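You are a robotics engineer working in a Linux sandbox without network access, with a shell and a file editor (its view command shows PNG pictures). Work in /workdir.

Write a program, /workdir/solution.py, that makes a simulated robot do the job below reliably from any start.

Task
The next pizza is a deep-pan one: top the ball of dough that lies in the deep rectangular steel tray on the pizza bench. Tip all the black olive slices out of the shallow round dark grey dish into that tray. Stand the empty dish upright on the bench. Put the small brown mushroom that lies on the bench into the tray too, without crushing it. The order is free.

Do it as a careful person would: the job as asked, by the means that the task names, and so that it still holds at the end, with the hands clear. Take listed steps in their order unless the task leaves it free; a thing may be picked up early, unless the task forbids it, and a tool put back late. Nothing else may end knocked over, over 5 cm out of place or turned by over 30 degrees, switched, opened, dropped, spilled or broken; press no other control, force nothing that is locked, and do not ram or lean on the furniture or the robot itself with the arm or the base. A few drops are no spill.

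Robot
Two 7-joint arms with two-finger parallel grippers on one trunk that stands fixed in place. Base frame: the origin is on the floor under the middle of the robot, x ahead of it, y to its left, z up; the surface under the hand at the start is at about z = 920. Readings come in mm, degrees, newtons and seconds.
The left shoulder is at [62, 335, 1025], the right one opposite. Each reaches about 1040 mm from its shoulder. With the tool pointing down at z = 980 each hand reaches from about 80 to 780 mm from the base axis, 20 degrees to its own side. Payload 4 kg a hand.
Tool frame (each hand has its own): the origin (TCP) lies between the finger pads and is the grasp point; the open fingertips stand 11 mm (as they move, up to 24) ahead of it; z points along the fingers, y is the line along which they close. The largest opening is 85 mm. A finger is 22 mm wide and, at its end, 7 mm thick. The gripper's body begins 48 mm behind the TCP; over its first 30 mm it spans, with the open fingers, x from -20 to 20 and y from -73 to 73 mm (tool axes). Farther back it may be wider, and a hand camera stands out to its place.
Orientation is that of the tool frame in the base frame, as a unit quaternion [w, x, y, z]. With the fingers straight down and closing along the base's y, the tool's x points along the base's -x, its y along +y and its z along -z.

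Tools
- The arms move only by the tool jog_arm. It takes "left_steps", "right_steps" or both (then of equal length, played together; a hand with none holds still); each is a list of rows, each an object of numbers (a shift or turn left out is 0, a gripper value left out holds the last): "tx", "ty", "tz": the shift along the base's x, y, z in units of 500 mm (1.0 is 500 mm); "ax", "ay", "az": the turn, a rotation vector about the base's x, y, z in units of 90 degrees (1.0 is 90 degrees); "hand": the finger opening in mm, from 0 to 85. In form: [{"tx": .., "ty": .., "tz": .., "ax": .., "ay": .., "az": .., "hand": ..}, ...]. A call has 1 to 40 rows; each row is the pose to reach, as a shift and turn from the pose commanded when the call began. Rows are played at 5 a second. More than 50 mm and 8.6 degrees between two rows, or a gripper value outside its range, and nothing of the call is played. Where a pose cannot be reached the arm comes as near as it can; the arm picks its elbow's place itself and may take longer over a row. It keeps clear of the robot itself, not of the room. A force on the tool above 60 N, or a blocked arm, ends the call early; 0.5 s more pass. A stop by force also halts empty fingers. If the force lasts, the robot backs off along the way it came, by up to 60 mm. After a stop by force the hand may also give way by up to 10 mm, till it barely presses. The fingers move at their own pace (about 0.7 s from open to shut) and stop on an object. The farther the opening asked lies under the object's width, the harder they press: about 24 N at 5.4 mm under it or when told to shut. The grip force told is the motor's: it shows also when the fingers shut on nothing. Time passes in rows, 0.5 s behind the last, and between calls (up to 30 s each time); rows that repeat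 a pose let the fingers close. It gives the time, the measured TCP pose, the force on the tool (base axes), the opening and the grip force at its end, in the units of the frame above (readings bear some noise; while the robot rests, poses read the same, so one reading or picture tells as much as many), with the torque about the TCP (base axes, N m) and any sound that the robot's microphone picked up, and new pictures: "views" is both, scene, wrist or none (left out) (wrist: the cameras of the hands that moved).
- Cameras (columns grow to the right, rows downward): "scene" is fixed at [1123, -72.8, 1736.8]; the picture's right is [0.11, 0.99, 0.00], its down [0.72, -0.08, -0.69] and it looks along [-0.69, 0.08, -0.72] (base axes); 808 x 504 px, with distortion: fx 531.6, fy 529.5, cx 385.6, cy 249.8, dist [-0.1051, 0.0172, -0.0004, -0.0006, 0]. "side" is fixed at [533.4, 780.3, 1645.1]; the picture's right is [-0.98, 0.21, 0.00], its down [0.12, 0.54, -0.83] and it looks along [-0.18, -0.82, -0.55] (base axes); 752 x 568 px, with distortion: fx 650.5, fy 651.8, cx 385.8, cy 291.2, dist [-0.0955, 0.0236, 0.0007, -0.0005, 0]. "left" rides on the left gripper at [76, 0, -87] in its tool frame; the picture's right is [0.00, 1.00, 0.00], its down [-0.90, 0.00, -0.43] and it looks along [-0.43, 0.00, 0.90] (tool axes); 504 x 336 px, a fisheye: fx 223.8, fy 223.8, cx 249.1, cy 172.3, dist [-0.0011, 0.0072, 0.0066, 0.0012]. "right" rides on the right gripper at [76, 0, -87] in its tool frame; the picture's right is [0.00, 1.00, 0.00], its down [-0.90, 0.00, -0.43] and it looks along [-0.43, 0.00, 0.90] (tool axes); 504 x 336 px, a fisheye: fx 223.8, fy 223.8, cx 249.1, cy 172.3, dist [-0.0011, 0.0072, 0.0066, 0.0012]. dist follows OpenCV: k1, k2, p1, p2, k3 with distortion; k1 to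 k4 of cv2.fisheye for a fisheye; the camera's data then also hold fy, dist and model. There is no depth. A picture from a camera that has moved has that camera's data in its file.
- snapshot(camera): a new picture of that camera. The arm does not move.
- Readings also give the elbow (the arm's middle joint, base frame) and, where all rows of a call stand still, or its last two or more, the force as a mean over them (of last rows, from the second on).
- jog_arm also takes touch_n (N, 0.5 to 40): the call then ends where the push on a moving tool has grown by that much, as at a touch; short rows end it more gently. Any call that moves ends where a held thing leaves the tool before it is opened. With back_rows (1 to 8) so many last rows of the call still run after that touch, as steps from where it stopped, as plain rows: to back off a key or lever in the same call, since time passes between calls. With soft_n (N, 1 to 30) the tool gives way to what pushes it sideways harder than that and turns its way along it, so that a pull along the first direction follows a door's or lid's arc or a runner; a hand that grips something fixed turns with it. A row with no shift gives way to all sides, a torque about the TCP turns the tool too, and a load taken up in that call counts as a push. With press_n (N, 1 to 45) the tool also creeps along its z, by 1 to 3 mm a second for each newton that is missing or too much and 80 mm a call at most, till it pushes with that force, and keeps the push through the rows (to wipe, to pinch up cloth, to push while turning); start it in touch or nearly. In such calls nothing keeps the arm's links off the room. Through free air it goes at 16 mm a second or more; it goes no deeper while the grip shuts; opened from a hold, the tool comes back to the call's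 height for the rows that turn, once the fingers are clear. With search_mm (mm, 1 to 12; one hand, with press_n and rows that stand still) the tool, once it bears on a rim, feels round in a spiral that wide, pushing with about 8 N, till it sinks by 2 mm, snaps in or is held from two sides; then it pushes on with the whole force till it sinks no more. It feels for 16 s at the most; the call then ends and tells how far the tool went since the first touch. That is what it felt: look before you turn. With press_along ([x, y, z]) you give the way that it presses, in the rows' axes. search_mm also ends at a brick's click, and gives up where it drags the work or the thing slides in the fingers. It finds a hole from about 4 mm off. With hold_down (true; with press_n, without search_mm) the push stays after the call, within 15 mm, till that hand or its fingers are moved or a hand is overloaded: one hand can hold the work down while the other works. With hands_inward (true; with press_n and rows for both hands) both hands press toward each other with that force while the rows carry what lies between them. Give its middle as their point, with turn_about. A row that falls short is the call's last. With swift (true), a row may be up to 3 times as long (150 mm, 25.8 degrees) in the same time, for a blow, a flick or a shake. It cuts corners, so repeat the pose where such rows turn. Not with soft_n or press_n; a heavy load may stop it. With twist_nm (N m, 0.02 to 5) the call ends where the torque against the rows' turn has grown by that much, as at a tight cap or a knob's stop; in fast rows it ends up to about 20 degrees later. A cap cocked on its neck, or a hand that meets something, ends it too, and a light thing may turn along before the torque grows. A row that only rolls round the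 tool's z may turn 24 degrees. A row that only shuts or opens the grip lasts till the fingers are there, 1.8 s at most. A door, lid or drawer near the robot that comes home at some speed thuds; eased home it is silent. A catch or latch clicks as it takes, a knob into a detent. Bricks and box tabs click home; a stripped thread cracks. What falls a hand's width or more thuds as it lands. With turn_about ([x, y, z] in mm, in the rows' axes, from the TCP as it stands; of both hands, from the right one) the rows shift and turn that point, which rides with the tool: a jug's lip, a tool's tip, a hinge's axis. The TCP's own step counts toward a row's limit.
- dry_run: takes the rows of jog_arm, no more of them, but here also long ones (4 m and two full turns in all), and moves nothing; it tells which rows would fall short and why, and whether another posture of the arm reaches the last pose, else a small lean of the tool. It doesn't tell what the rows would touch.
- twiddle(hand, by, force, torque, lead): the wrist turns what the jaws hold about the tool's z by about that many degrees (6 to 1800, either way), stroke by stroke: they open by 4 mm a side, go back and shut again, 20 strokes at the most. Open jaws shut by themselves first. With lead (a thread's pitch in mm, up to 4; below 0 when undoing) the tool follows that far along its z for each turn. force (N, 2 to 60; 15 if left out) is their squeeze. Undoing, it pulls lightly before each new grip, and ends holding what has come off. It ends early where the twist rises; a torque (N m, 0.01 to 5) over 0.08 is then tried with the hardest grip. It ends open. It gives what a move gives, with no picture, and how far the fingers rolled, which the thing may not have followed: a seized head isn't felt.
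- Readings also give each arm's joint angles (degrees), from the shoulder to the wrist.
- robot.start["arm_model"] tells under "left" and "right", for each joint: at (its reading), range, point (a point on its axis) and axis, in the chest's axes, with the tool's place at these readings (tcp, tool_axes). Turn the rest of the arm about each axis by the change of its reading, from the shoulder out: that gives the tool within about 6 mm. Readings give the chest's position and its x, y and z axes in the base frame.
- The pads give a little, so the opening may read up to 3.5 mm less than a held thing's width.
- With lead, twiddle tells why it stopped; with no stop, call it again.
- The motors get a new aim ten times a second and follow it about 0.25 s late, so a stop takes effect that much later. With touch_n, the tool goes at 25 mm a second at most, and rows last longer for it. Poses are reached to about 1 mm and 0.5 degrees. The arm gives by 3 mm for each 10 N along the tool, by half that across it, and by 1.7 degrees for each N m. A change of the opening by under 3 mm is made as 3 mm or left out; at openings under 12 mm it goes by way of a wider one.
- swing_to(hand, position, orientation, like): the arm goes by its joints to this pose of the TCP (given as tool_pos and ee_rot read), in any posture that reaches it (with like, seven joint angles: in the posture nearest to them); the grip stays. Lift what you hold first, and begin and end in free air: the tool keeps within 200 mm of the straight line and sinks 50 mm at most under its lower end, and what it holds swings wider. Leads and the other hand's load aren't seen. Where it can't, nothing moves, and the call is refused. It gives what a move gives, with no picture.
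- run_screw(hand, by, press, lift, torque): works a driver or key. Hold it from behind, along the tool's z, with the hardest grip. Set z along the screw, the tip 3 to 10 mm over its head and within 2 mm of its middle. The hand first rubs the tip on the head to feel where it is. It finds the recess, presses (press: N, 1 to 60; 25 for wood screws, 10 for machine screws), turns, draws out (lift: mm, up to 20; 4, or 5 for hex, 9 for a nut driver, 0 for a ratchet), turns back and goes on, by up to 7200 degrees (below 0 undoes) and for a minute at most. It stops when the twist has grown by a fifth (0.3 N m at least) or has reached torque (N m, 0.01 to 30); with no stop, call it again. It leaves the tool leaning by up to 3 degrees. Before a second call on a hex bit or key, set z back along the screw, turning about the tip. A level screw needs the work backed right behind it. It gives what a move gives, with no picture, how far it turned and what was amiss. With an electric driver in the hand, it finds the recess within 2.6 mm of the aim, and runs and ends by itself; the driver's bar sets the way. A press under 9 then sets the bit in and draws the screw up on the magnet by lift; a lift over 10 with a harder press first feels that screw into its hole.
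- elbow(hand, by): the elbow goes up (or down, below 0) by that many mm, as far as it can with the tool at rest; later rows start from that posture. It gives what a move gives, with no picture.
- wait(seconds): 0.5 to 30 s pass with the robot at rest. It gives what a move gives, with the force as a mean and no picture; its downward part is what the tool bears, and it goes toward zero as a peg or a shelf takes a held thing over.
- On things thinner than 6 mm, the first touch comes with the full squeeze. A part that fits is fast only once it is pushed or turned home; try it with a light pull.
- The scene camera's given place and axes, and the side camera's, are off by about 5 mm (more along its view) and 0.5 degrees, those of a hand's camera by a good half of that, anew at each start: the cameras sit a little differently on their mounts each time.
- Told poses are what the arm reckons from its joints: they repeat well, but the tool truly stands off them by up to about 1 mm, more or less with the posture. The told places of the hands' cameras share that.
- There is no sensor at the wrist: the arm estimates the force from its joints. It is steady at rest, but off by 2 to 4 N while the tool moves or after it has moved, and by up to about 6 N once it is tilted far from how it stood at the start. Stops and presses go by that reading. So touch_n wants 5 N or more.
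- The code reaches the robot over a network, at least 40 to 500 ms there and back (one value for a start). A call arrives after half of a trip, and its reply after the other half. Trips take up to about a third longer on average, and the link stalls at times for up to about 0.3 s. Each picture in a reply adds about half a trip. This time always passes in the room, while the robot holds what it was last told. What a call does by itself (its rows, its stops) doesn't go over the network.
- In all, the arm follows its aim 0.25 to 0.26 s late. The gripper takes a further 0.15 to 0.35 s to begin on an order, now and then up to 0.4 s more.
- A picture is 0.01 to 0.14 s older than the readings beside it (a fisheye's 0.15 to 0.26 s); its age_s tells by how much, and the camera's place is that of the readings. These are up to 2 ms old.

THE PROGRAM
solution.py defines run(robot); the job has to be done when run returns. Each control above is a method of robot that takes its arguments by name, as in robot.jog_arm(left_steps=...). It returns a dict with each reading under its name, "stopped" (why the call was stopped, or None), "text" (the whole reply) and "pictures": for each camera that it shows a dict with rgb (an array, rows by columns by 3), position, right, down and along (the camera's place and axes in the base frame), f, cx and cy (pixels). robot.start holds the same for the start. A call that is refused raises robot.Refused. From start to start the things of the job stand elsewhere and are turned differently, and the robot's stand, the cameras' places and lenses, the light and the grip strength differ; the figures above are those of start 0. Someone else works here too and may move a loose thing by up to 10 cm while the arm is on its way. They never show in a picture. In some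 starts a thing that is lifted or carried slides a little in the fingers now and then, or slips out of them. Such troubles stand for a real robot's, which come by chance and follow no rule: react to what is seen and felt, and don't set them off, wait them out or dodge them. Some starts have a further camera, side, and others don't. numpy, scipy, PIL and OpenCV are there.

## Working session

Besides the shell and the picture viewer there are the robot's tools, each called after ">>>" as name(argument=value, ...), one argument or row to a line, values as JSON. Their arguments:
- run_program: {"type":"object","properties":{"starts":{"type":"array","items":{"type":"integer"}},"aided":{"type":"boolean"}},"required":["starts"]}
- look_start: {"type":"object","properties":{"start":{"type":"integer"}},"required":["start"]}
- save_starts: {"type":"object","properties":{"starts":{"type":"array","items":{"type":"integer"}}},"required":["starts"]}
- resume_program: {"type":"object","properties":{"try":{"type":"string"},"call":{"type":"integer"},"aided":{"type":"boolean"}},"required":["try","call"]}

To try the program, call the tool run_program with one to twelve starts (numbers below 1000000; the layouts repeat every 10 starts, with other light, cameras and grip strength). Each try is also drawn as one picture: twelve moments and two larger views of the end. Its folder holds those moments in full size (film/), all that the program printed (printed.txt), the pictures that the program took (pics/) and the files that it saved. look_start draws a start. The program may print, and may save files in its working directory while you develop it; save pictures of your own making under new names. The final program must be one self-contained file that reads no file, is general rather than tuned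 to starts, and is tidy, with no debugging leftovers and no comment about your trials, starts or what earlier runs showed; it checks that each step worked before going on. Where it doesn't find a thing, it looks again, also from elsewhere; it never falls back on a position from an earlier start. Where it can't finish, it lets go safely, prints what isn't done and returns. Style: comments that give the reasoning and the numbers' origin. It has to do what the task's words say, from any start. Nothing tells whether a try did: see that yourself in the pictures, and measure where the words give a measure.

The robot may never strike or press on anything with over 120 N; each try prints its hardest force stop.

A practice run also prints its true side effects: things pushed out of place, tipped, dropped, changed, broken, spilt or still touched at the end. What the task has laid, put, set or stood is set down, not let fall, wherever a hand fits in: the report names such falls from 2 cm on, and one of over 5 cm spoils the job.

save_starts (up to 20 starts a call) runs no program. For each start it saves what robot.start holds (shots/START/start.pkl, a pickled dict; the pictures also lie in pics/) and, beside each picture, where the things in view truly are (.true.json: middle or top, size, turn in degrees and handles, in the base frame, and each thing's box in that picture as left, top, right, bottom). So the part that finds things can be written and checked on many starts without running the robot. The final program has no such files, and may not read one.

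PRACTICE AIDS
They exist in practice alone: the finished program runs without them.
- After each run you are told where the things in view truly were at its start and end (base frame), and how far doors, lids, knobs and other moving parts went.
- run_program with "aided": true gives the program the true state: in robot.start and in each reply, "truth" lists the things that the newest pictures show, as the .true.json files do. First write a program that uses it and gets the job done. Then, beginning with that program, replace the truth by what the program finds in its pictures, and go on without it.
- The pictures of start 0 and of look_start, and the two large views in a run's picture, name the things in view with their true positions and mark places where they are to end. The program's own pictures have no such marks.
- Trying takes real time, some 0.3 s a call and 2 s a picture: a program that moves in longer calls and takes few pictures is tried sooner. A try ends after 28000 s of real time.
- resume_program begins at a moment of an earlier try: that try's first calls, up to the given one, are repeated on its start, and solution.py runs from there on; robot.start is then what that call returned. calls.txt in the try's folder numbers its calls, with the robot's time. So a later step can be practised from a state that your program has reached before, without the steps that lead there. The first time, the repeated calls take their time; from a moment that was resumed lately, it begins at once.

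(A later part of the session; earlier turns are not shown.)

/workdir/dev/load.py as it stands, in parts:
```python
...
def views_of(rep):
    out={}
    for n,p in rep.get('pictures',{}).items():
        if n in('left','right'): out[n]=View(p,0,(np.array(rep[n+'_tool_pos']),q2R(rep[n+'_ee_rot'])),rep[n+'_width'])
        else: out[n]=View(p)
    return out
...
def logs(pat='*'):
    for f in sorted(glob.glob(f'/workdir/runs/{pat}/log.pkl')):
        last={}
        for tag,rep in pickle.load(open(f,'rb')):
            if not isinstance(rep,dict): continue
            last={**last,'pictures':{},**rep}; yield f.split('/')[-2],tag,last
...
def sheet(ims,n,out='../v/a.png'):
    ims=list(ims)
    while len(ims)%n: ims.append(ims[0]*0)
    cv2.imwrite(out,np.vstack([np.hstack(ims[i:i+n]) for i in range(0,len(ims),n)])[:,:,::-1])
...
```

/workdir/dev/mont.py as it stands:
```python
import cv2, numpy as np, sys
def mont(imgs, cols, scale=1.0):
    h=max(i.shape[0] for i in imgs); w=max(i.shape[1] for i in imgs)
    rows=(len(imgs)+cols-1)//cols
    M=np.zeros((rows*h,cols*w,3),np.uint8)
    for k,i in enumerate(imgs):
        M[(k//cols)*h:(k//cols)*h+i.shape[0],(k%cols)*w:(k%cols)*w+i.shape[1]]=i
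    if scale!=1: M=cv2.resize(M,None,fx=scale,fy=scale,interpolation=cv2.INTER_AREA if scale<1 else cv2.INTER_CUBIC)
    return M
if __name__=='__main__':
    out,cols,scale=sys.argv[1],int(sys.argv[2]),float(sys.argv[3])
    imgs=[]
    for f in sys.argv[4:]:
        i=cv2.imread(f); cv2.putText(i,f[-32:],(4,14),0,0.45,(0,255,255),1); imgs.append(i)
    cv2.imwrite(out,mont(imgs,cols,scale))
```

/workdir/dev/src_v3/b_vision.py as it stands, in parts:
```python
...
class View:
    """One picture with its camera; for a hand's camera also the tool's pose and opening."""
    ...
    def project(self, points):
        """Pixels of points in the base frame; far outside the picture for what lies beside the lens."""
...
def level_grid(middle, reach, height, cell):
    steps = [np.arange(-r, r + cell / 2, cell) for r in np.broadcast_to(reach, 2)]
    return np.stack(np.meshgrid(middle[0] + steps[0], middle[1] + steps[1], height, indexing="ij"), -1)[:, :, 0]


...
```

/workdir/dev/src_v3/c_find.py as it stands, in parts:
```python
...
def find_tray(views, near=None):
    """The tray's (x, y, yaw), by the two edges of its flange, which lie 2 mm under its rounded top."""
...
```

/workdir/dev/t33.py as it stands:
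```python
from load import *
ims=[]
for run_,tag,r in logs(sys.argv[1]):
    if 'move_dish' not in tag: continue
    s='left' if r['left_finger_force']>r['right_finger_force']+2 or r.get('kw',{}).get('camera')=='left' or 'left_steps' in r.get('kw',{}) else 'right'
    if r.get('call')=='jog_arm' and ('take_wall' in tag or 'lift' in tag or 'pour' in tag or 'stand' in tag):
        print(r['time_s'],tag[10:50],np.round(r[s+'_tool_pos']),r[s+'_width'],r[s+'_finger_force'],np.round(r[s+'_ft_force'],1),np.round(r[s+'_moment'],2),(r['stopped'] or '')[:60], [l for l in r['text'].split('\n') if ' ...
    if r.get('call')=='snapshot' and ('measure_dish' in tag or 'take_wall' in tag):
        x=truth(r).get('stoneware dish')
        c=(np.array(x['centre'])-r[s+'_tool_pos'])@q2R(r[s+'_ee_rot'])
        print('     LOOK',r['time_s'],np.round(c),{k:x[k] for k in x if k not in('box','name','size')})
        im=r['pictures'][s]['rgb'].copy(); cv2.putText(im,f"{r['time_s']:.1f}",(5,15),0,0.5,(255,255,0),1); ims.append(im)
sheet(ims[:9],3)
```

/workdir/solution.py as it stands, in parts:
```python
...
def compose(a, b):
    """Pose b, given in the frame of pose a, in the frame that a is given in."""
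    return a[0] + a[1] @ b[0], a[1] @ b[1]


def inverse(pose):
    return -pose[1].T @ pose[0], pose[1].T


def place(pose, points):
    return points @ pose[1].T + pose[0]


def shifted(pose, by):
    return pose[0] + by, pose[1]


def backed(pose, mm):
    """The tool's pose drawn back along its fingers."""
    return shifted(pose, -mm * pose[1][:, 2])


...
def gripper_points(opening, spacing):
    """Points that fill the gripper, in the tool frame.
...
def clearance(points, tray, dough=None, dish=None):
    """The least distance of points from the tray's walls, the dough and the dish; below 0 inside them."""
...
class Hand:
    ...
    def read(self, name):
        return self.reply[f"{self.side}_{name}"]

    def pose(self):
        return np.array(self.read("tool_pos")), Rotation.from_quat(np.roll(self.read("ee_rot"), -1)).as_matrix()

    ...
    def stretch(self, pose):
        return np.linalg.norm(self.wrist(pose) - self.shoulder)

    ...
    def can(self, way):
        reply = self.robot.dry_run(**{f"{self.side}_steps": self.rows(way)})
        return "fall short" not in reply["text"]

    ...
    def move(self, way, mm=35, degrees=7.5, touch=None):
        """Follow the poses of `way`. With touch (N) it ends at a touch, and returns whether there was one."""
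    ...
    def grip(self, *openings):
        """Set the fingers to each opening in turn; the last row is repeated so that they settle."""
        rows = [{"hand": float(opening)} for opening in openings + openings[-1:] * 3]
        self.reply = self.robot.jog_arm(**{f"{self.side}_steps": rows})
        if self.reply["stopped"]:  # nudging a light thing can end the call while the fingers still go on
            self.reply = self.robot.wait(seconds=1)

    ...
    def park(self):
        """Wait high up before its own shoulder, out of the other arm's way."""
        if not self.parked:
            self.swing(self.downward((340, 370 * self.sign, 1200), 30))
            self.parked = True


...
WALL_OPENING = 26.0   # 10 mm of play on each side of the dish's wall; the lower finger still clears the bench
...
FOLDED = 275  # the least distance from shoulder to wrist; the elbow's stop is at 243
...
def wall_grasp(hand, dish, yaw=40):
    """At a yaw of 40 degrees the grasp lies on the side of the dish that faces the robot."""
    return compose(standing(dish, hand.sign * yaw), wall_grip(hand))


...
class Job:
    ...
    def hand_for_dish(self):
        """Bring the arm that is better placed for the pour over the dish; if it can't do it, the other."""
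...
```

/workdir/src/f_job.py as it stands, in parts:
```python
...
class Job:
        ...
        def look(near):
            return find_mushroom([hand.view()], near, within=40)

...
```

View /workdir/v/a.png

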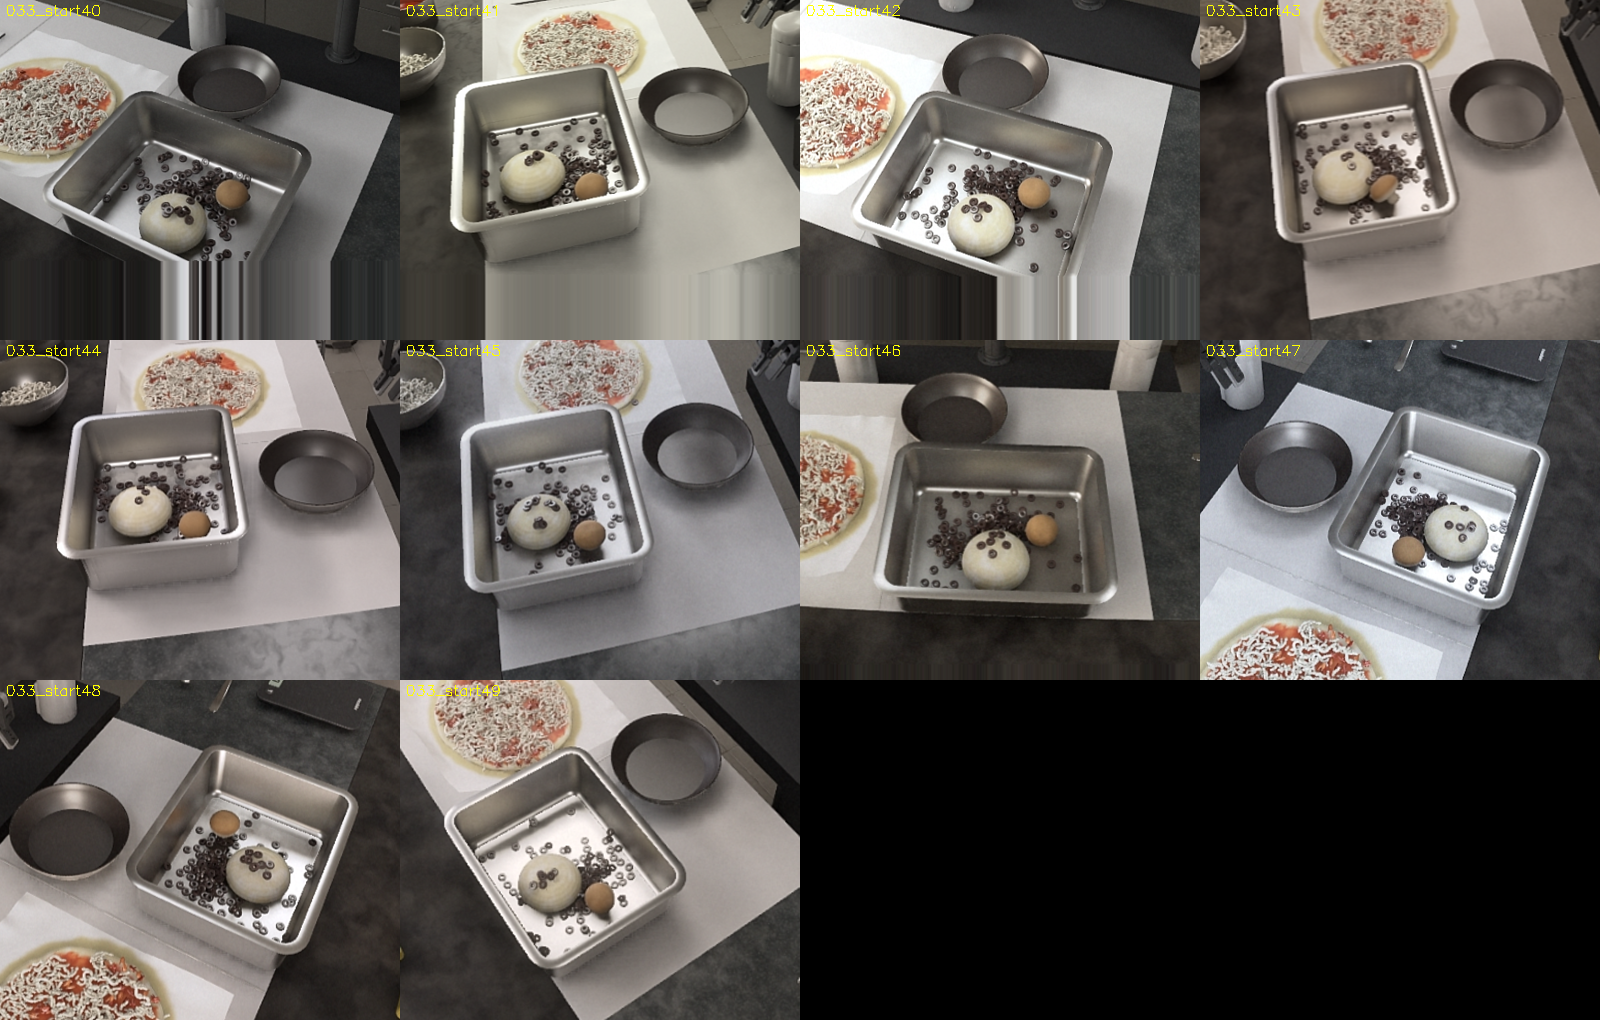

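```bash
cd /workdir/dev; cat > t36.py <<'EOF'
from load import *
# stray olives: things that got darker on the bench outside tray and dish between the first and the last picture
runs={}
for run_,tag,r in logs(sys.argv[1]):
    d=runs.setdefault(run_,{'first':{},'last':{}})
    for n,p in r['pictures'].items():
        if n in('scene','side'): d['first'].setdefault(n,p); d['last'][n]=p
    if r.get('call') is None: d['tray']=find_tray(list(views_of(r).values()))
ims=[]
for k,d in runs.items():
    if len(sys.argv)>2 and k.split('start')[1] not in sys.argv[2:]: continue
    for n in d['last']:
      for w in ('first','last'):
        p=d[w][n]; v=View(p); g=level_grid((d['tray'][0]-70,d['tray'][1]-90),(290,430),925,1.6)[::-1,::-1]
        im=cv2.remap(p['rgb'],v.project(g),None,cv2.INTER_CUBIC); cv2.putText(im,f"{k} {n} {w}",(5,15),0,0.5,(255,255,0),1); ims.append(im)
sheet(ims,4)
EOF
python3 t36.py '033_*' 41 45
```

```text
(no output)
```

View /workdir/v/a.png

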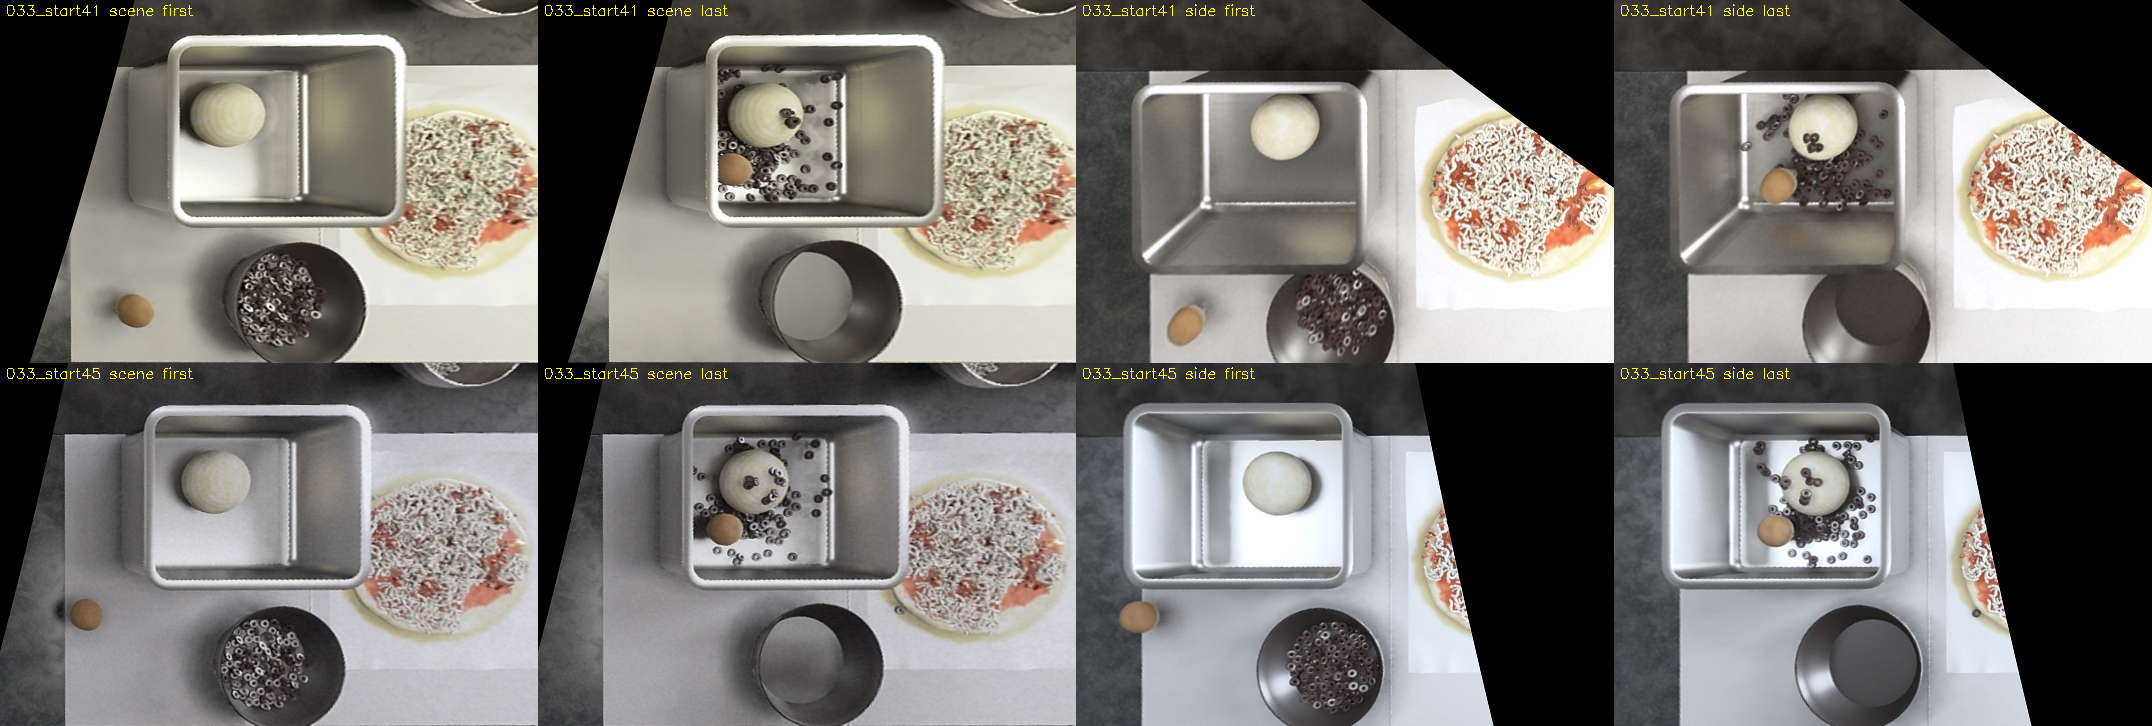

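```bash
cd /workdir/dev; cat > t37.py <<'EOF'
from load import *
ims=[];hs=[]
for run_,tag,r in logs(sys.argv[1]):
    if r.get('call')=='snapshot' and 'dish' in tag and 'scene' in r['pictures']:
        p=r['pictures']['scene']; v=View(p); g=level_grid((540,-70),(230,260),925,1.3)[::-1,::-1]
        im=cv2.remap(p['rgb'],v.project(g),None,cv2.INTER_CUBIC); cv2.putText(im,f"{r['time_s']} {tag[:30]}",(5,15),0,0.5,(255,255,0),1); ims.append(im)
sheet(ims,5,'../v/b.png')
EOF
python3 t37.py 033_start45; python3 t33.py 033_start45 | grep -v LOOK | cut -c1-150
```

```text
88.5 take_wall/move [304. -60. 972.] 26.4 0.0 [-0.5  0.3  0.6] [-0.08 -0.14  0.12]  []
91.3 take_wall/grip [304. -60. 971.] 3.2 39.9 [-0.8  0.1 -0.1] [ 0.03  0.29 -0.01]  []
93.9 take_wall/grip [304. -60. 971.] 12.8 0.0 [-0.6  0.   0.6] [ 0.07 -0.16 -0.05]  []
95.5 take_wall/move [315. -59. 952.] 12.8 0.1 [-0.3  0.3  0.8] [ 0.05 -0.18 -0.07]  []
97.3 take_wall/grip [316. -60. 952.] 5.6 43.2 [ 1.2 -0.4  1.3] [ 0.09 -0.65 -0.08]  []
99.8 lift_dish/carry/move [315. -60. 964.] 5.1 42.3 [ 0.2 -0.2 -6.1] [-0.05  0.18 -0.1 ]  []
102.7 lift_dish/carry/move [ 316.  -60. 1111.] 5.1 42.5 [-0.7  0.2 -5.2] [ 0.03  0.12 -0.23]  []
106.6 pour/tip_to/carry/move [ 489.  -59. 1125.] 5.1 42.4 [-0.5 -1.3 -5.7] [ 0.13  0.27 -0.09]  []
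110.2 pour/tip_to/carry/move [ 546.  -62. 1164.] 5.1 42.4 [-1.1 -0.9 -6.2] [ 0.15  0.06 -0.09]  []
116.2 pour/tip_to/carry/move [ 606.   28. 1190.] 5.1 42.2 [ 0.5 -1.3 -8.8] [ 0.02  0.1  -0.24]  []
119.5 pour/tip_to/carry/move [ 619.  103. 1178.] 5.1 42.1 [ 0.1 -1.8 -9. ] [ 0.29 -0.15 -0.67]  []
121.4 pour/carry/move [ 618.  103. 1177.] 5.1 42.5 [-1.2 -1.6 -8.8] [ 0.27 -0.07 -0.29]  []
126.5 pour/right_dish/tip_to/carry/move [ 534.  -66. 1182.] 5.1 42.5 [ 0.4 -0.7 -5.8] [ 0.17  0.22 -0.08]  []
128.4 pour/right_dish/tip_to/carry/move [ 485.  -58. 1154.] 5.1 42.5 [ 1.   0.7 -4. ] [ 0.11  0.24 -0.15]  []
131.8 let_go/<lambda>/stand_dish/carry/move [ 314.  -59. 1115.] 5.1 42.6 [ 0.6  0.7 -4.4] [ 0.12  0.36 -0.16]  []
133.6 let_go/<lambda>/stand_dish/carry/move [ 314.  -60. 1034.] 5.1 42.9 [-0.5 -0.5 -3.5] [ 0.13  0.29 -0.01]  []
135.5 let_go/<lambda>/stand_dish/carry/move [318. -60. 977.] 5.1 42.4 [-0.1 -0.6 -4.7] [ 0.01  0.29 -0.01]  []
139.3 let_go/<lambda>/stand_dish/carry/move [317. -60. 951.] 5.1 42.4 [-0.1  0.3 -2.6] [-0.02  0.32 -0.1 ] stopped in row 14 (left hand): the force on
```

View /workdir/v/b.png

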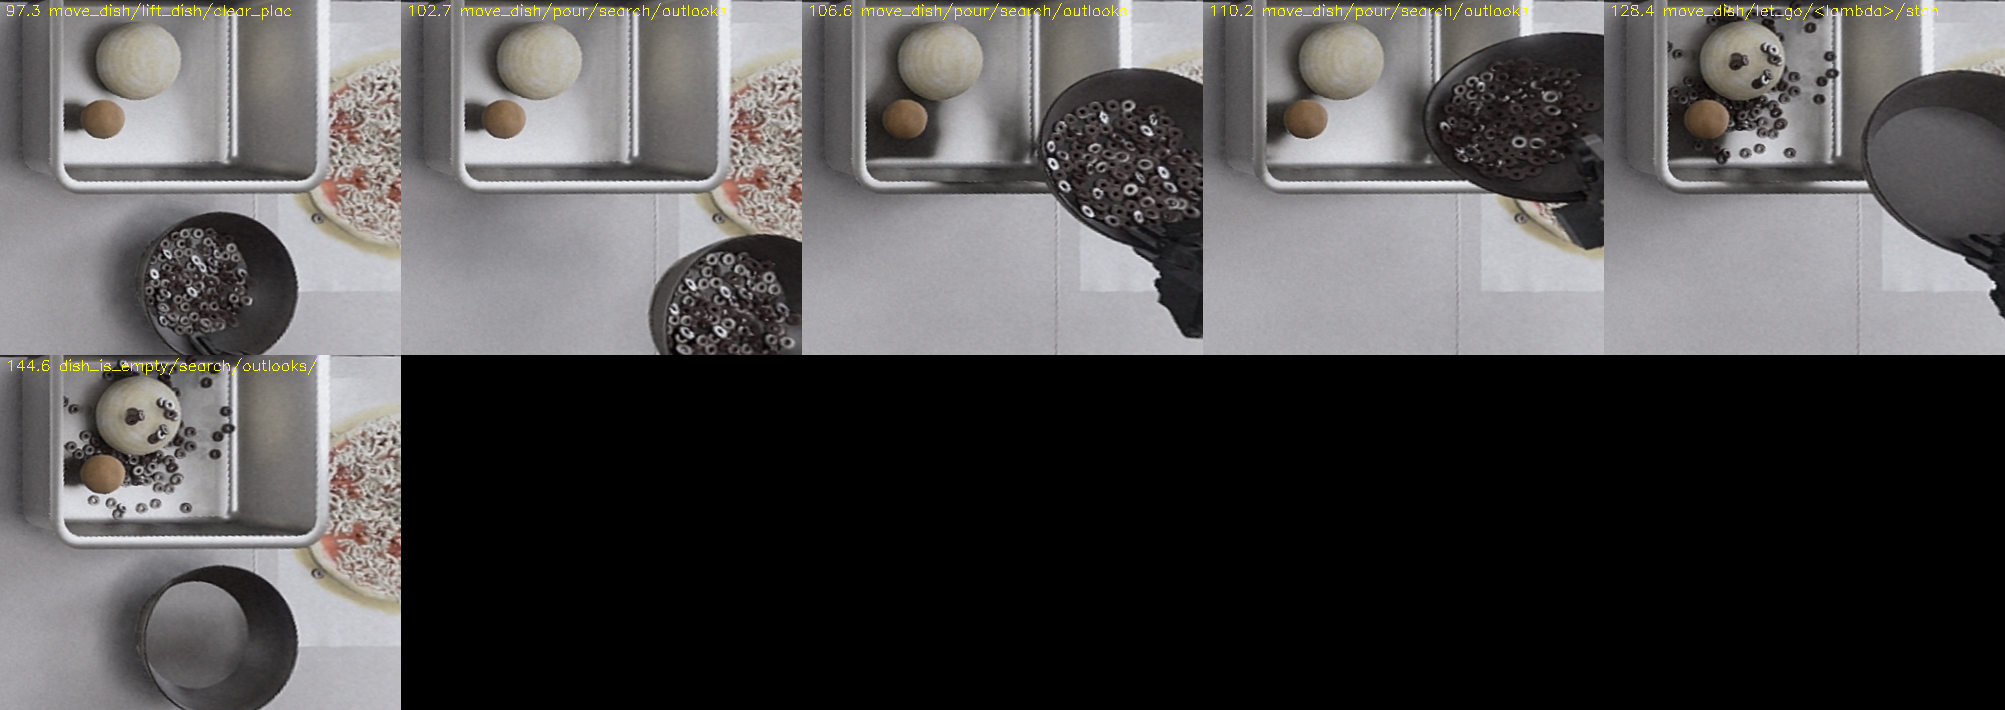

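View /workdir/v/a.png

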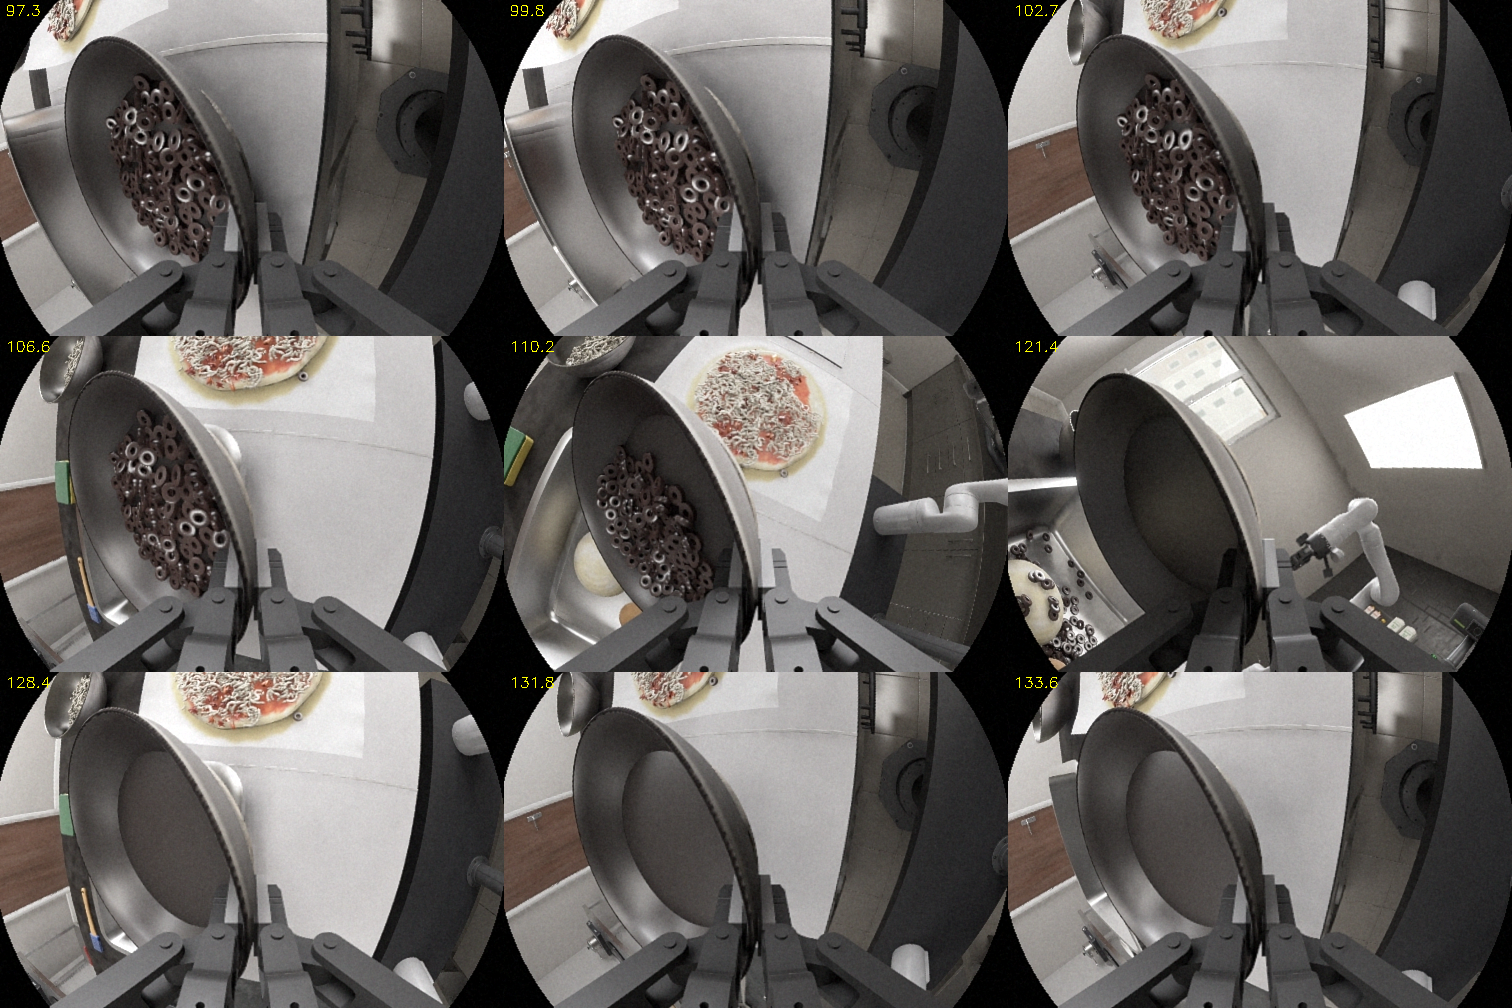

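```bash
cd /workdir; grep -E " (8[5-9]|9[0-7])\.[0-9]" runs/033_start45/calls.txt | cut -c1-150 | head -20; cat > dev/e4.py <<'EOF'

def run(robot):
    robot.wait(seconds=1)
    p = robot.snapshot(camera='scene')['pictures']['scene']; v = View(p); g = level_grid((500, -100), (200, 200), 925, 1.0)[::-1, ::-1]
    cv2.imwrite('look.png', cv2.remap(p['rgb'], v.project(g), None, cv2.INTER_CUBIC)[:, :, ::-1])
EOF
cat src/*.py dev/e4.py > solution.py
```

```text
69 85.3 s jog_arm
70 85.4 s snapshot
71 86.4 s jog_arm
72 86.5 s snapshot
73 88.5 s jog_arm
74 91.3 s jog_arm
75 93.9 s jog_arm
76 95.5 s jog_arm
77 97.3 s jog_arm
78 97.5 s snapshot
79 97.7 s snapshot
```

>>> resume_program(
  try="033_start45",
  call=74,
  aided=true,
)

```text
start 45: the program ran to its end; ended at 93 s after 2 calls; force stops 0; side effects: olive dish is still touched; picture: runs/034_start45/film.png
truly, at the start (base frame, mm): stoneware dish middle [400.0, -63.0, 943.0], turned 90.0 degrees; dough tray middle [660.0, 20.0, 970.0], turned 90.0 degrees; pizza bench top [677.0, -310.0, 920.0], turned 90.0 degrees; mushroom middle [481.0, 229.0, 942.0], turned 111.0 degrees
truly, at the end (base frame, mm): stoneware dish middle [401.0, -63.0, 947.0], turned 90.0 degrees; dough tray middle [660.0, 20.0, 970.0], turned 90.0 degrees; pizza bench top [677.0, -310.0, 920.0], turned 90.0 degrees; mushroom middle [615.0, 73.0, 946.0], turned -179.0 degrees; baking paper middle [565.0, -353.0, 924.0], its own corners [[732.0, -515.0, 971.0], [733.0, -197.0, 970.0], [388.0, -178.0, 920.0], [388.0, -526.0, 921.0]], 100% lying open; pizza middle [568.0, -348.0, 923.0]; pepper strip middle [591.0, -465.0, 929.0]; top bench unit drawer middle [528.0, -290.0, 744.0], slid to 0.0 (shut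 0.0, open 475.0); dough ball middle [690.0, 20.0, 944.0]
truly, parts that move: kitchen scale tare button slides from 0 (shut) to 2 (open) mm: -0 at the start, -0 to -0 on the way, -0 at the end; top bench unit drawer slides from 0 (shut) to 475 (open) mm: 0 at the start, 0 to 0 on the way, 0 at the end
```

>>> resume_program(
  try="033_start45",
  call=76,
  aided=true,
)

```text
start 45: the program ran to its end; ended at 97 s after 2 calls; force stops 0; side effects: none; picture: runs/035_start45/film.png
truly, at the start (base frame, mm): stoneware dish middle [400.0, -63.0, 943.0], turned 90.0 degrees; dough tray middle [660.0, 20.0, 970.0], turned 90.0 degrees; pizza bench top [677.0, -310.0, 920.0], turned 90.0 degrees; mushroom middle [481.0, 229.0, 942.0], turned 111.0 degrees
truly, at the end (base frame, mm): stoneware dish middle [402.0, -63.0, 943.0], turned 90.0 degrees; dough tray middle [660.0, 20.0, 970.0], turned 90.0 degrees; pizza bench top [677.0, -310.0, 920.0], turned 90.0 degrees; mushroom middle [615.0, 73.0, 946.0], turned -179.0 degrees; baking paper middle [565.0, -353.0, 924.0], its own corners [[732.0, -515.0, 971.0], [733.0, -197.0, 970.0], [388.0, -178.0, 920.0], [388.0, -526.0, 921.0]], 100% lying open; pizza middle [568.0, -348.0, 923.0]; top bench unit drawer middle [528.0, -290.0, 744.0], slid to 0.0 (shut 0.0, open 475.0); pepper strip middle [591.0, -465.0, 929.0]; dough ball middle [690.0, 20.0, 944.0]
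truly, parts that move: top bench unit drawer slides from 0 (shut) to 475 (open) mm: 0 at the start, 0 to 0 on the way, 0 at the end
```

```bash
cd /workdir; python3 -c "
import cv2,numpy as np,glob
f=sorted(glob.glob('runs/03[45]_start45/look.png'));print(f)
cv2.imwrite('v/a.png',np.hstack([cv2.imread(x) for x in f]))"
```

```text
['runs/034_start45/look.png', 'runs/035_start45/look.png']
```

View /workdir/v/a.png

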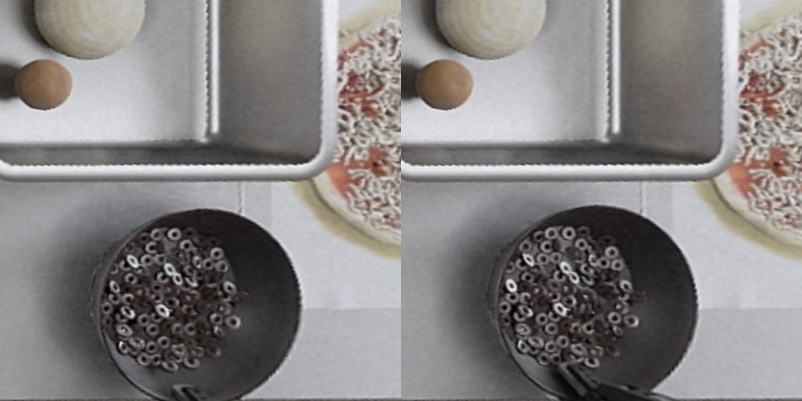

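```bash
cd /workdir; cat > dev/e5.py <<'EOF'

def run(robot):
    def things(r):
        t = r['truth']; return {x['name']: x for x in (t['things'] if isinstance(t, dict) else t)}
    job = Job(robot); T = things(robot.start)
    dish = np.array(T['stoneware dish']['centre'][:2]); tray = np.r_[T['dough tray']['centre'][:2], 90]
    job.at = {'dish': dish, 'tray': tray}
    def flat(p):
        g = level_grid((tray[0] - 150, tray[1] - 60), (330, 450), 925, 1.6)[::-1, ::-1]
        return cv2.remap(p['rgb'], View(p).project(g), None, cv2.INTER_CUBIC)[:, :, ::-1]
    hand = job.hand_for_dish(); hand.grip(WALL_OPENING)
    out = []; moved = []
    for yaw in (40, 58, 76, 94, 112, 22, 4, -14, -32):
        grasp = wall_grasp(hand, dish, yaw); up = shifted(backed(grasp, 51), 30 * Z)
        if hand.stretch(grasp) < FOLDED - 10 or clearance(place(grasp, gripper_points(WALL_OPENING, 12)), tray) < 10 or not hand.can([up, grasp]): continue
        hand.move([up, backed(grasp, 51)]); hand.move([backed(grasp, 23)], mm=8); hand.grip(0); w1 = hand.read('width')
        hand.grip(SLIDE); w2 = hand.read('width'); f0 = np.array(hand.read('ft_force'))
        t = hand.move([grasp], mm=5, touch=8); f = (np.array(hand.read('ft_force')) - f0) @ grasp[1]
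        short = compose(inverse(hand.pose()), grasp)[0][2]
        hand.grip(0); w3 = hand.read('width')
        dish = np.array(things(robot.snapshot(camera=hand.side))['stoneware dish']['centre'][:2])
        out.append(f"{w1}/{w2}/{w3} F{f[1]:.0f},{f[2]:.0f}{' TOUCH %.1f' % short if t else ''}")
        hand.grip(22); hand.move([backed(hand.pose(), 51), up], mm=20); hand.grip(WALL_OPENING)
    print(hand.side, hand.read('finger_force'), ' | '.join(out))
    hand.park()
    cv2.imwrite('look.png', np.hstack([flat(robot.start['pictures']['scene']), flat(robot.snapshot(camera='scene')['pictures']['scene'])]))
SLIDE = 9
EOF
cat src/*.py dev/e5.py > solution.py
```

```text
(no output)
```

>>> run_program(
  starts=[45,40,41,46,48,24],
  aided=true,
)

```text
start 45: the program ran to its end; ended at 135 s after 86 calls; force stops 0; side effects: none; picture: runs/036_start45/film.png
truly, at the start (base frame, mm): stoneware dish middle [400.0, -63.0, 943.0], turned 90.0 degrees; dough tray middle [660.0, 20.0, 970.0], turned 90.0 degrees; pizza bench top [677.0, -310.0, 920.0], turned 90.0 degrees; mushroom middle [481.0, 229.0, 942.0], turned 111.0 degrees
truly, at the end (base frame, mm): stoneware dish middle [411.0, -66.0, 943.0], turned 88.0 degrees; dough tray middle [660.0, 20.0, 970.0], turned 90.0 degrees; pizza bench top [677.0, -310.0, 920.0], turned 90.0 degrees; mushroom middle [481.0, 229.0, 942.0], turned 111.0 degrees; sauce ladle middle [365.0, 510.0, 950.0], turned 98.0 degrees; serving spoon middle [455.0, 500.0, 931.0], turned 93.0 degrees; kitchen scale tare button middle [549.0, 470.0, 939.0], slid to -0.0 (shut 0.0, open 2.0); baking paper middle [565.0, -353.0, 924.0], its own corners [[732.0, -515.0, 971.0], [733.0, -197.0, 970.0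], [388.0, -178.0, 920.0], [388.0, -526.0, 921.0]], 100% lying open; pizza middle [568.0, -348.0, 923.0]; pepper strip middle [591.0, -465.0, 929.0]; kitchen scale middle [635.0, 525.0, 929.0], turned -90.0 degrees
truly, parts that move: top bench unit drawer slides from 0 (shut) to 475 (open) mm: 0 at the start, 0 to 0 on the way, 0 at the end; second bench unit drawer slides from 0 (shut) to 475 (open) mm: 0 at the start, 0 to 0 on the way, 0 at the end; kitchen scale tare button slides from 0 (shut) to 2 (open) mm: -0 at the start, -0 to -0 on the way, -0 at the end
left 0.1 3.2/9.9/4.8 F-1,-1 | 3.2/9.9/5.1 F-0,-1 | 3.2/9.9/5.1 F1,-1 | 4.5/9.9/6.4 F-0,-0 | 4.5/9.9/6.4 F1,-1 | 4.8/9.9/6.7 F0,-1 | 4.8/9.9/6.7 F-1,-1

start 40: the program ran to its end; ended at 147 s after 95 calls; force stops 0; side effects: none; picture: runs/036_start40/film.png
truly, at the start (base frame, mm): stoneware dish middle [376.0, -92.0, 943.0], turned 98.0 degrees; dough tray middle [660.0, -30.0, 970.0], turned 90.0 degrees; pizza bench top [677.0, -360.0, 920.0], turned 90.0 degrees; mushroom middle [316.0, 215.0, 942.0], turned -165.0 degrees
truly, at the end (base frame, mm): stoneware dish middle [387.0, -93.0, 943.0], turned 101.0 degrees; dough tray middle [660.0, -30.0, 970.0], turned 90.0 degrees; pizza bench top [677.0, -360.0, 920.0], turned 90.0 degrees; mushroom middle [316.0, 215.0, 942.0], turned -165.0 degrees; sauce ladle middle [365.0, 460.0, 950.0], turned 98.0 degrees; serving spoon middle [455.0, 450.0, 931.0], turned 93.0 degrees; kitchen scale tare button middle [549.0, 420.0, 939.0], slid to -0.0 (shut 0.0, open 2.0); baking paper middle [565.0, -403.0, 924.0], its own corners [[732.0, -565.0, 971.0], [733.0, -247.0, 970.0], [388.0, -228.0, 920.0], [388.0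, -576.0, 921.0]], 100% lying open; pizza middle [568.0, -398.0, 923.0]; pepper strip middle [591.0, -515.0, 929.0]; kitchen scale middle [635.0, 475.0, 929.0], turned -90.0 degrees
truly, parts that move: kitchen scale tare button slides from 0 (shut) to 2 (open) mm: -0 at the start, -0 to -0 on the way, -0 at the end; top bench unit drawer slides from 0 (shut) to 475 (open) mm: 0 at the start, 0 to 0 on the way, 0 at the end; second bench unit drawer slides from 0 (shut) to 475 (open) mm: 0 at the start, 0 to 0 on the way, 0 at the end
right 0.1 4.7/9.9/6.5 F-0,-0 | 3.6/9.9/5.7 F0,1 | 3.1/9.9/5.2 F-1,-0 | 3.1/9.9/5.2 F-0,-2 | 3.1/9.9/5.2 F-1,-1 | 4.7/9.9/6.5 F-2,-2 | 4.4/9.9/6.0 F-1,-1 | 3.1/9.9/5.7 F-1,-0

start 41: the program ran to its end; ended at 124 s after 76 calls; force stops 0; side effects: none; picture: runs/036_start41/film.png
truly, at the start (base frame, mm): stoneware dish middle [350.0, -113.0, 943.0], turned 90.0 degrees; dough tray middle [610.0, -30.0, 970.0], turned 90.0 degrees; pizza bench top [627.0, -360.0, 920.0], turned 90.0 degrees; mushroom middle [337.0, 120.0, 942.0], turned 158.0 degrees; dough ball middle [640.0, -30.0, 944.0]
truly, at the end (base frame, mm): stoneware dish middle [363.0, -108.0, 943.0], turned 100.0 degrees; dough tray middle [610.0, -30.0, 970.0], turned 90.0 degrees; pizza bench top [627.0, -360.0, 920.0], turned 90.0 degrees; mushroom middle [337.0, 120.0, 942.0], turned 158.0 degrees; sauce ladle middle [315.0, 460.0, 950.0], turned 98.0 degrees; serving spoon middle [405.0, 450.0, 931.0], turned 93.0 degrees; kitchen scale tare button middle [499.0, 420.0, 939.0], slid to -0.0 (shut 0.0, open 2.0); baking paper middle [515.0, -403.0, 924.0], its own corners [[682.0, -565.0, 971.0], [683.0, -247.0, 970.0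], [338.0, -228.0, 920.0], [338.0, -576.0, 921.0]], 100% lying open; pizza middle [518.0, -398.0, 923.0]; pepper strip middle [541.0, -515.0, 929.0]; kitchen scale middle [585.0, 475.0, 929.0], turned -90.0 degrees
truly, parts that move: kitchen scale tare button slides from 0 (shut) to 2 (open) mm: -0 at the start, -0 to -0 on the way, -0 at the end; top bench unit drawer slides from 0 (shut) to 475 (open) mm: 0 at the start, 0 to 0 on the way, 0 at the end
right 0.0 3.2/10.0/4.8 F-0,3 | 3.2/10.0/5.2 F-0,1 | 3.2/10.0/5.2 F1,-2 | 3.2/10.0/5.2 F1,1 | 3.2/10.0/5.2 F1,1 | 4.0/10.0/6.0 F-0,-1

start 46: the program ran to its end; ended at 168 s after 96 calls; force stops 0; side effects: none; picture: runs/036_start46/film.png
truly, at the start (base frame, mm): stoneware dish middle [350.0, -63.0, 943.0], turned 90.0 degrees; dough tray middle [610.0, 20.0, 970.0], turned 90.0 degrees; pizza bench top [627.0, -310.0, 920.0], turned 90.0 degrees; mushroom middle [420.0, 89.0, 942.0], turned -61.0 degrees; pizza middle [518.0, -348.0, 923.0]; baking paper middle [515.0, -353.0, 924.0], its own corners [[682.0, -515.0, 971.0], [683.0, -197.0, 970.0], [338.0, -178.0, 920.0], [338.0, -526.0, 921.0]], 100% lying open
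truly, at the end (base frame, mm): stoneware dish middle [362.0, -77.0, 944.0], turned 78.0 degrees; dough tray middle [610.0, 20.0, 970.0], turned 90.0 degrees; pizza bench top [627.0, -310.0, 920.0], turned 90.0 degrees; mushroom middle [420.0, 89.0, 942.0], turned -61.0 degrees; sauce ladle middle [315.0, 510.0, 950.0], turned 98.0 degrees; kitchen scale tare button middle [499.0, 470.0, 939.0], slid to -0.0 (shut 0.0, open 2.0); baking paper middle [515.0, -353.0, 924.0], its own corners [[682.0, -515.0, 971.0], [683.0, -197.0, 970.0], [338.0, -178.0, 920.0], [338.0, -526.0, 921.0]], 100% lying open; pizza middle [518.0, -348.0, 923.0]; serving spoon middle [405.0, 500.0, 931.0], turned 93.0 degrees; pepper strip middle [541.0, -465.0, 929.0]; kitchen scale middle [585.0, 525.0, 929.0], turned -90.0 degrees
truly, parts that move: top bench unit drawer slides from 0 (shut) to 475 (open) mm: 0 at the start, 0 to 0 on the way, 0 at the end; second bench unit drawer slides from 0 (shut) to 475 (open) mm: 0 at the start, 0 to 0 on the way, 0 at the end; kitchen scale tare button slides from 0 (shut) to 2 (open) mm: -0 at the start, -0 to -0 on the way, -0 at the end
left 0.2 3.1/10.1/4.9 F2,-0 | 3.1/10.1/4.9 F1,-1 | 3.1/10.1/5.2 F-1,-1 | 3.1/10.1/4.9 F-0,0 | 4.9/10.1/6.3 F1,-1 | 4.9/10.1/6.3 F-1,-0 | 4.9/10.1/6.3 F1,0 | 3.1/10.1/5.2 F1,-1

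start 48: the program ran to its end; ended at 171 s after 106 calls; force stops 0; side effects: none; picture: runs/036_start48/film.png
truly, at the start (base frame, mm): stoneware dish middle [400.0, -113.0, 943.0], turned 90.0 degrees; dough tray middle [660.0, -30.0, 970.0], turned 90.0 degrees; pizza bench top [677.0, -360.0, 920.0], turned 90.0 degrees; mushroom middle [434.0, 214.0, 942.0], turned -161.0 degrees
truly, at the end (base frame, mm): stoneware dish middle [417.0, -101.0, 943.0], turned 102.0 degrees; dough tray middle [660.0, -30.0, 970.0], turned 90.0 degrees; pizza bench top [677.0, -360.0, 920.0], turned 90.0 degrees; mushroom middle [434.0, 214.0, 942.0], turned -161.0 degrees; sauce ladle middle [365.0, 460.0, 950.0], turned 98.0 degrees; serving spoon middle [455.0, 450.0, 931.0], turned 93.0 degrees; kitchen scale tare button middle [549.0, 420.0, 939.0], slid to -0.0 (shut 0.0, open 2.0); baking paper middle [565.0, -403.0, 924.0], its own corners [[732.0, -565.0, 971.0], [733.0, -246.0, 970.0], [388.0, -228.0, 920.0], [388.0, -576.0, 921.0]], 100% lying open; pizza middle [568.0, -398.0, 923.0]; pepper strip middle [591.0, -514.0, 929.0]; kitchen scale middle [635.0, 475.0, 929.0], turned -90.0 degrees
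truly, parts that move: kitchen scale tare button slides from 0 (shut) to 2 (open) mm: -0 at the start, -0 to -0 on the way, -0 at the end; top bench unit drawer slides from 0 (shut) to 475 (open) mm: 0 at the start, 0 to 0 on the way, 0 at the end; second bench unit drawer slides from 0 (shut) to 475 (open) mm: 0 at the start, 0 to 0 on the way, 0 at the end
right 0.0 3.1/10.1/4.8 F-0,2 | 3.1/10.1/5.2 F-1,1 | 3.1/10.1/5.2 F-0,-0 | 3.1/10.1/4.8 F-2,1 | 3.1/10.1/5.2 F-0,-1 | 4.8/10.1/6.3 F1,-3 | 4.8/10.1/6.3 F-0,-0 | 4.4/10.1/6.1 F2,-1 | 3.1/10.1/4.8 F1,-1

start 24: the program ran to its end; ended at 171 s after 106 calls; force stops 0; side effects: none; picture: runs/036_start24/film.png
truly, at the start (base frame, mm): stoneware dish middle [395.0, -13.0, 943.0], turned -2.0 degrees; dough tray middle [660.0, 20.0, 970.0], turned 90.0 degrees; pizza bench top [677.0, -310.0, 920.0], turned 90.0 degrees; mushroom middle [587.0, 264.0, 942.0], turned 2.0 degrees
truly, at the end (base frame, mm): stoneware dish middle [400.0, -19.0, 943.0], turned -2.0 degrees; dough tray middle [660.0, 20.0, 970.0], turned 90.0 degrees; pizza bench top [677.0, -310.0, 920.0], turned 90.0 degrees; mushroom middle [587.0, 264.0, 942.0], turned 2.0 degrees; sauce ladle middle [365.0, 510.0, 950.0], turned 98.0 degrees; serving spoon middle [455.0, 500.0, 931.0], turned 93.0 degrees; kitchen scale tare button middle [549.0, 470.0, 939.0], slid to -0.0 (shut 0.0, open 2.0); baking paper middle [565.0, -353.0, 924.0], its own corners [[732.0, -515.0, 971.0], [733.0, -197.0, 970.0], [388.0, -178.0, 920.0], [388.0, -526.0, 921.0]], 100% lying open; pizza middle [568.0, -348.0, 923.0]; pepper strip middle [591.0, -465.0, 929.0]; kitchen scale middle [635.0, 525.0, 929.0], turned -90.0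 degrees
truly, parts that move: top bench unit drawer slides from 0 (shut) to 475 (open) mm: 0 at the start, 0 to 0 on the way, 0 at the end; second bench unit drawer slides from 0 (shut) to 475 (open) mm: 0 at the start, 0 to 0 on the way, 0 at the end; kitchen scale tare button slides from 0 (shut) to 2 (open) mm: -0 at the start, -0 to -0 on the way, -0 at the end
left 0.0 4.8/10.0/6.3 F-1,-0 | 4.8/10.0/6.3 F0,-0 | 4.8/10.0/6.7 F-0,-0 | 4.4/10.0/5.9 F-0,0 | 3.3/10.0/5.2 F-0,1 | 4.8/10.0/6.7 F0,-0 | 4.8/10.0/6.3 F-1,1 | 4.1/10.0/5.9 F-1,-0 | 3.3/10.0/4.8 F1,0
```

```bash
cd /workdir; python3 -c "
import cv2,numpy as np,glob
f=sorted(glob.glob('runs/036_*/look.png'));print(f)
i=[cv2.imread(x) for x in f]; w=i[0].shape[1]//2
i=[x[:,w:] for x in i]
cv2.imwrite('v/a.png',np.vstack([np.hstack(i[:3]),np.hstack(i[3:])]))"
```

```text
['runs/036_start24/look.png', 'runs/036_start40/look.png', 'runs/036_start41/look.png', 'runs/036_start45/look.png', 'runs/036_start46/look.png', 'runs/036_start48/look.png']
```

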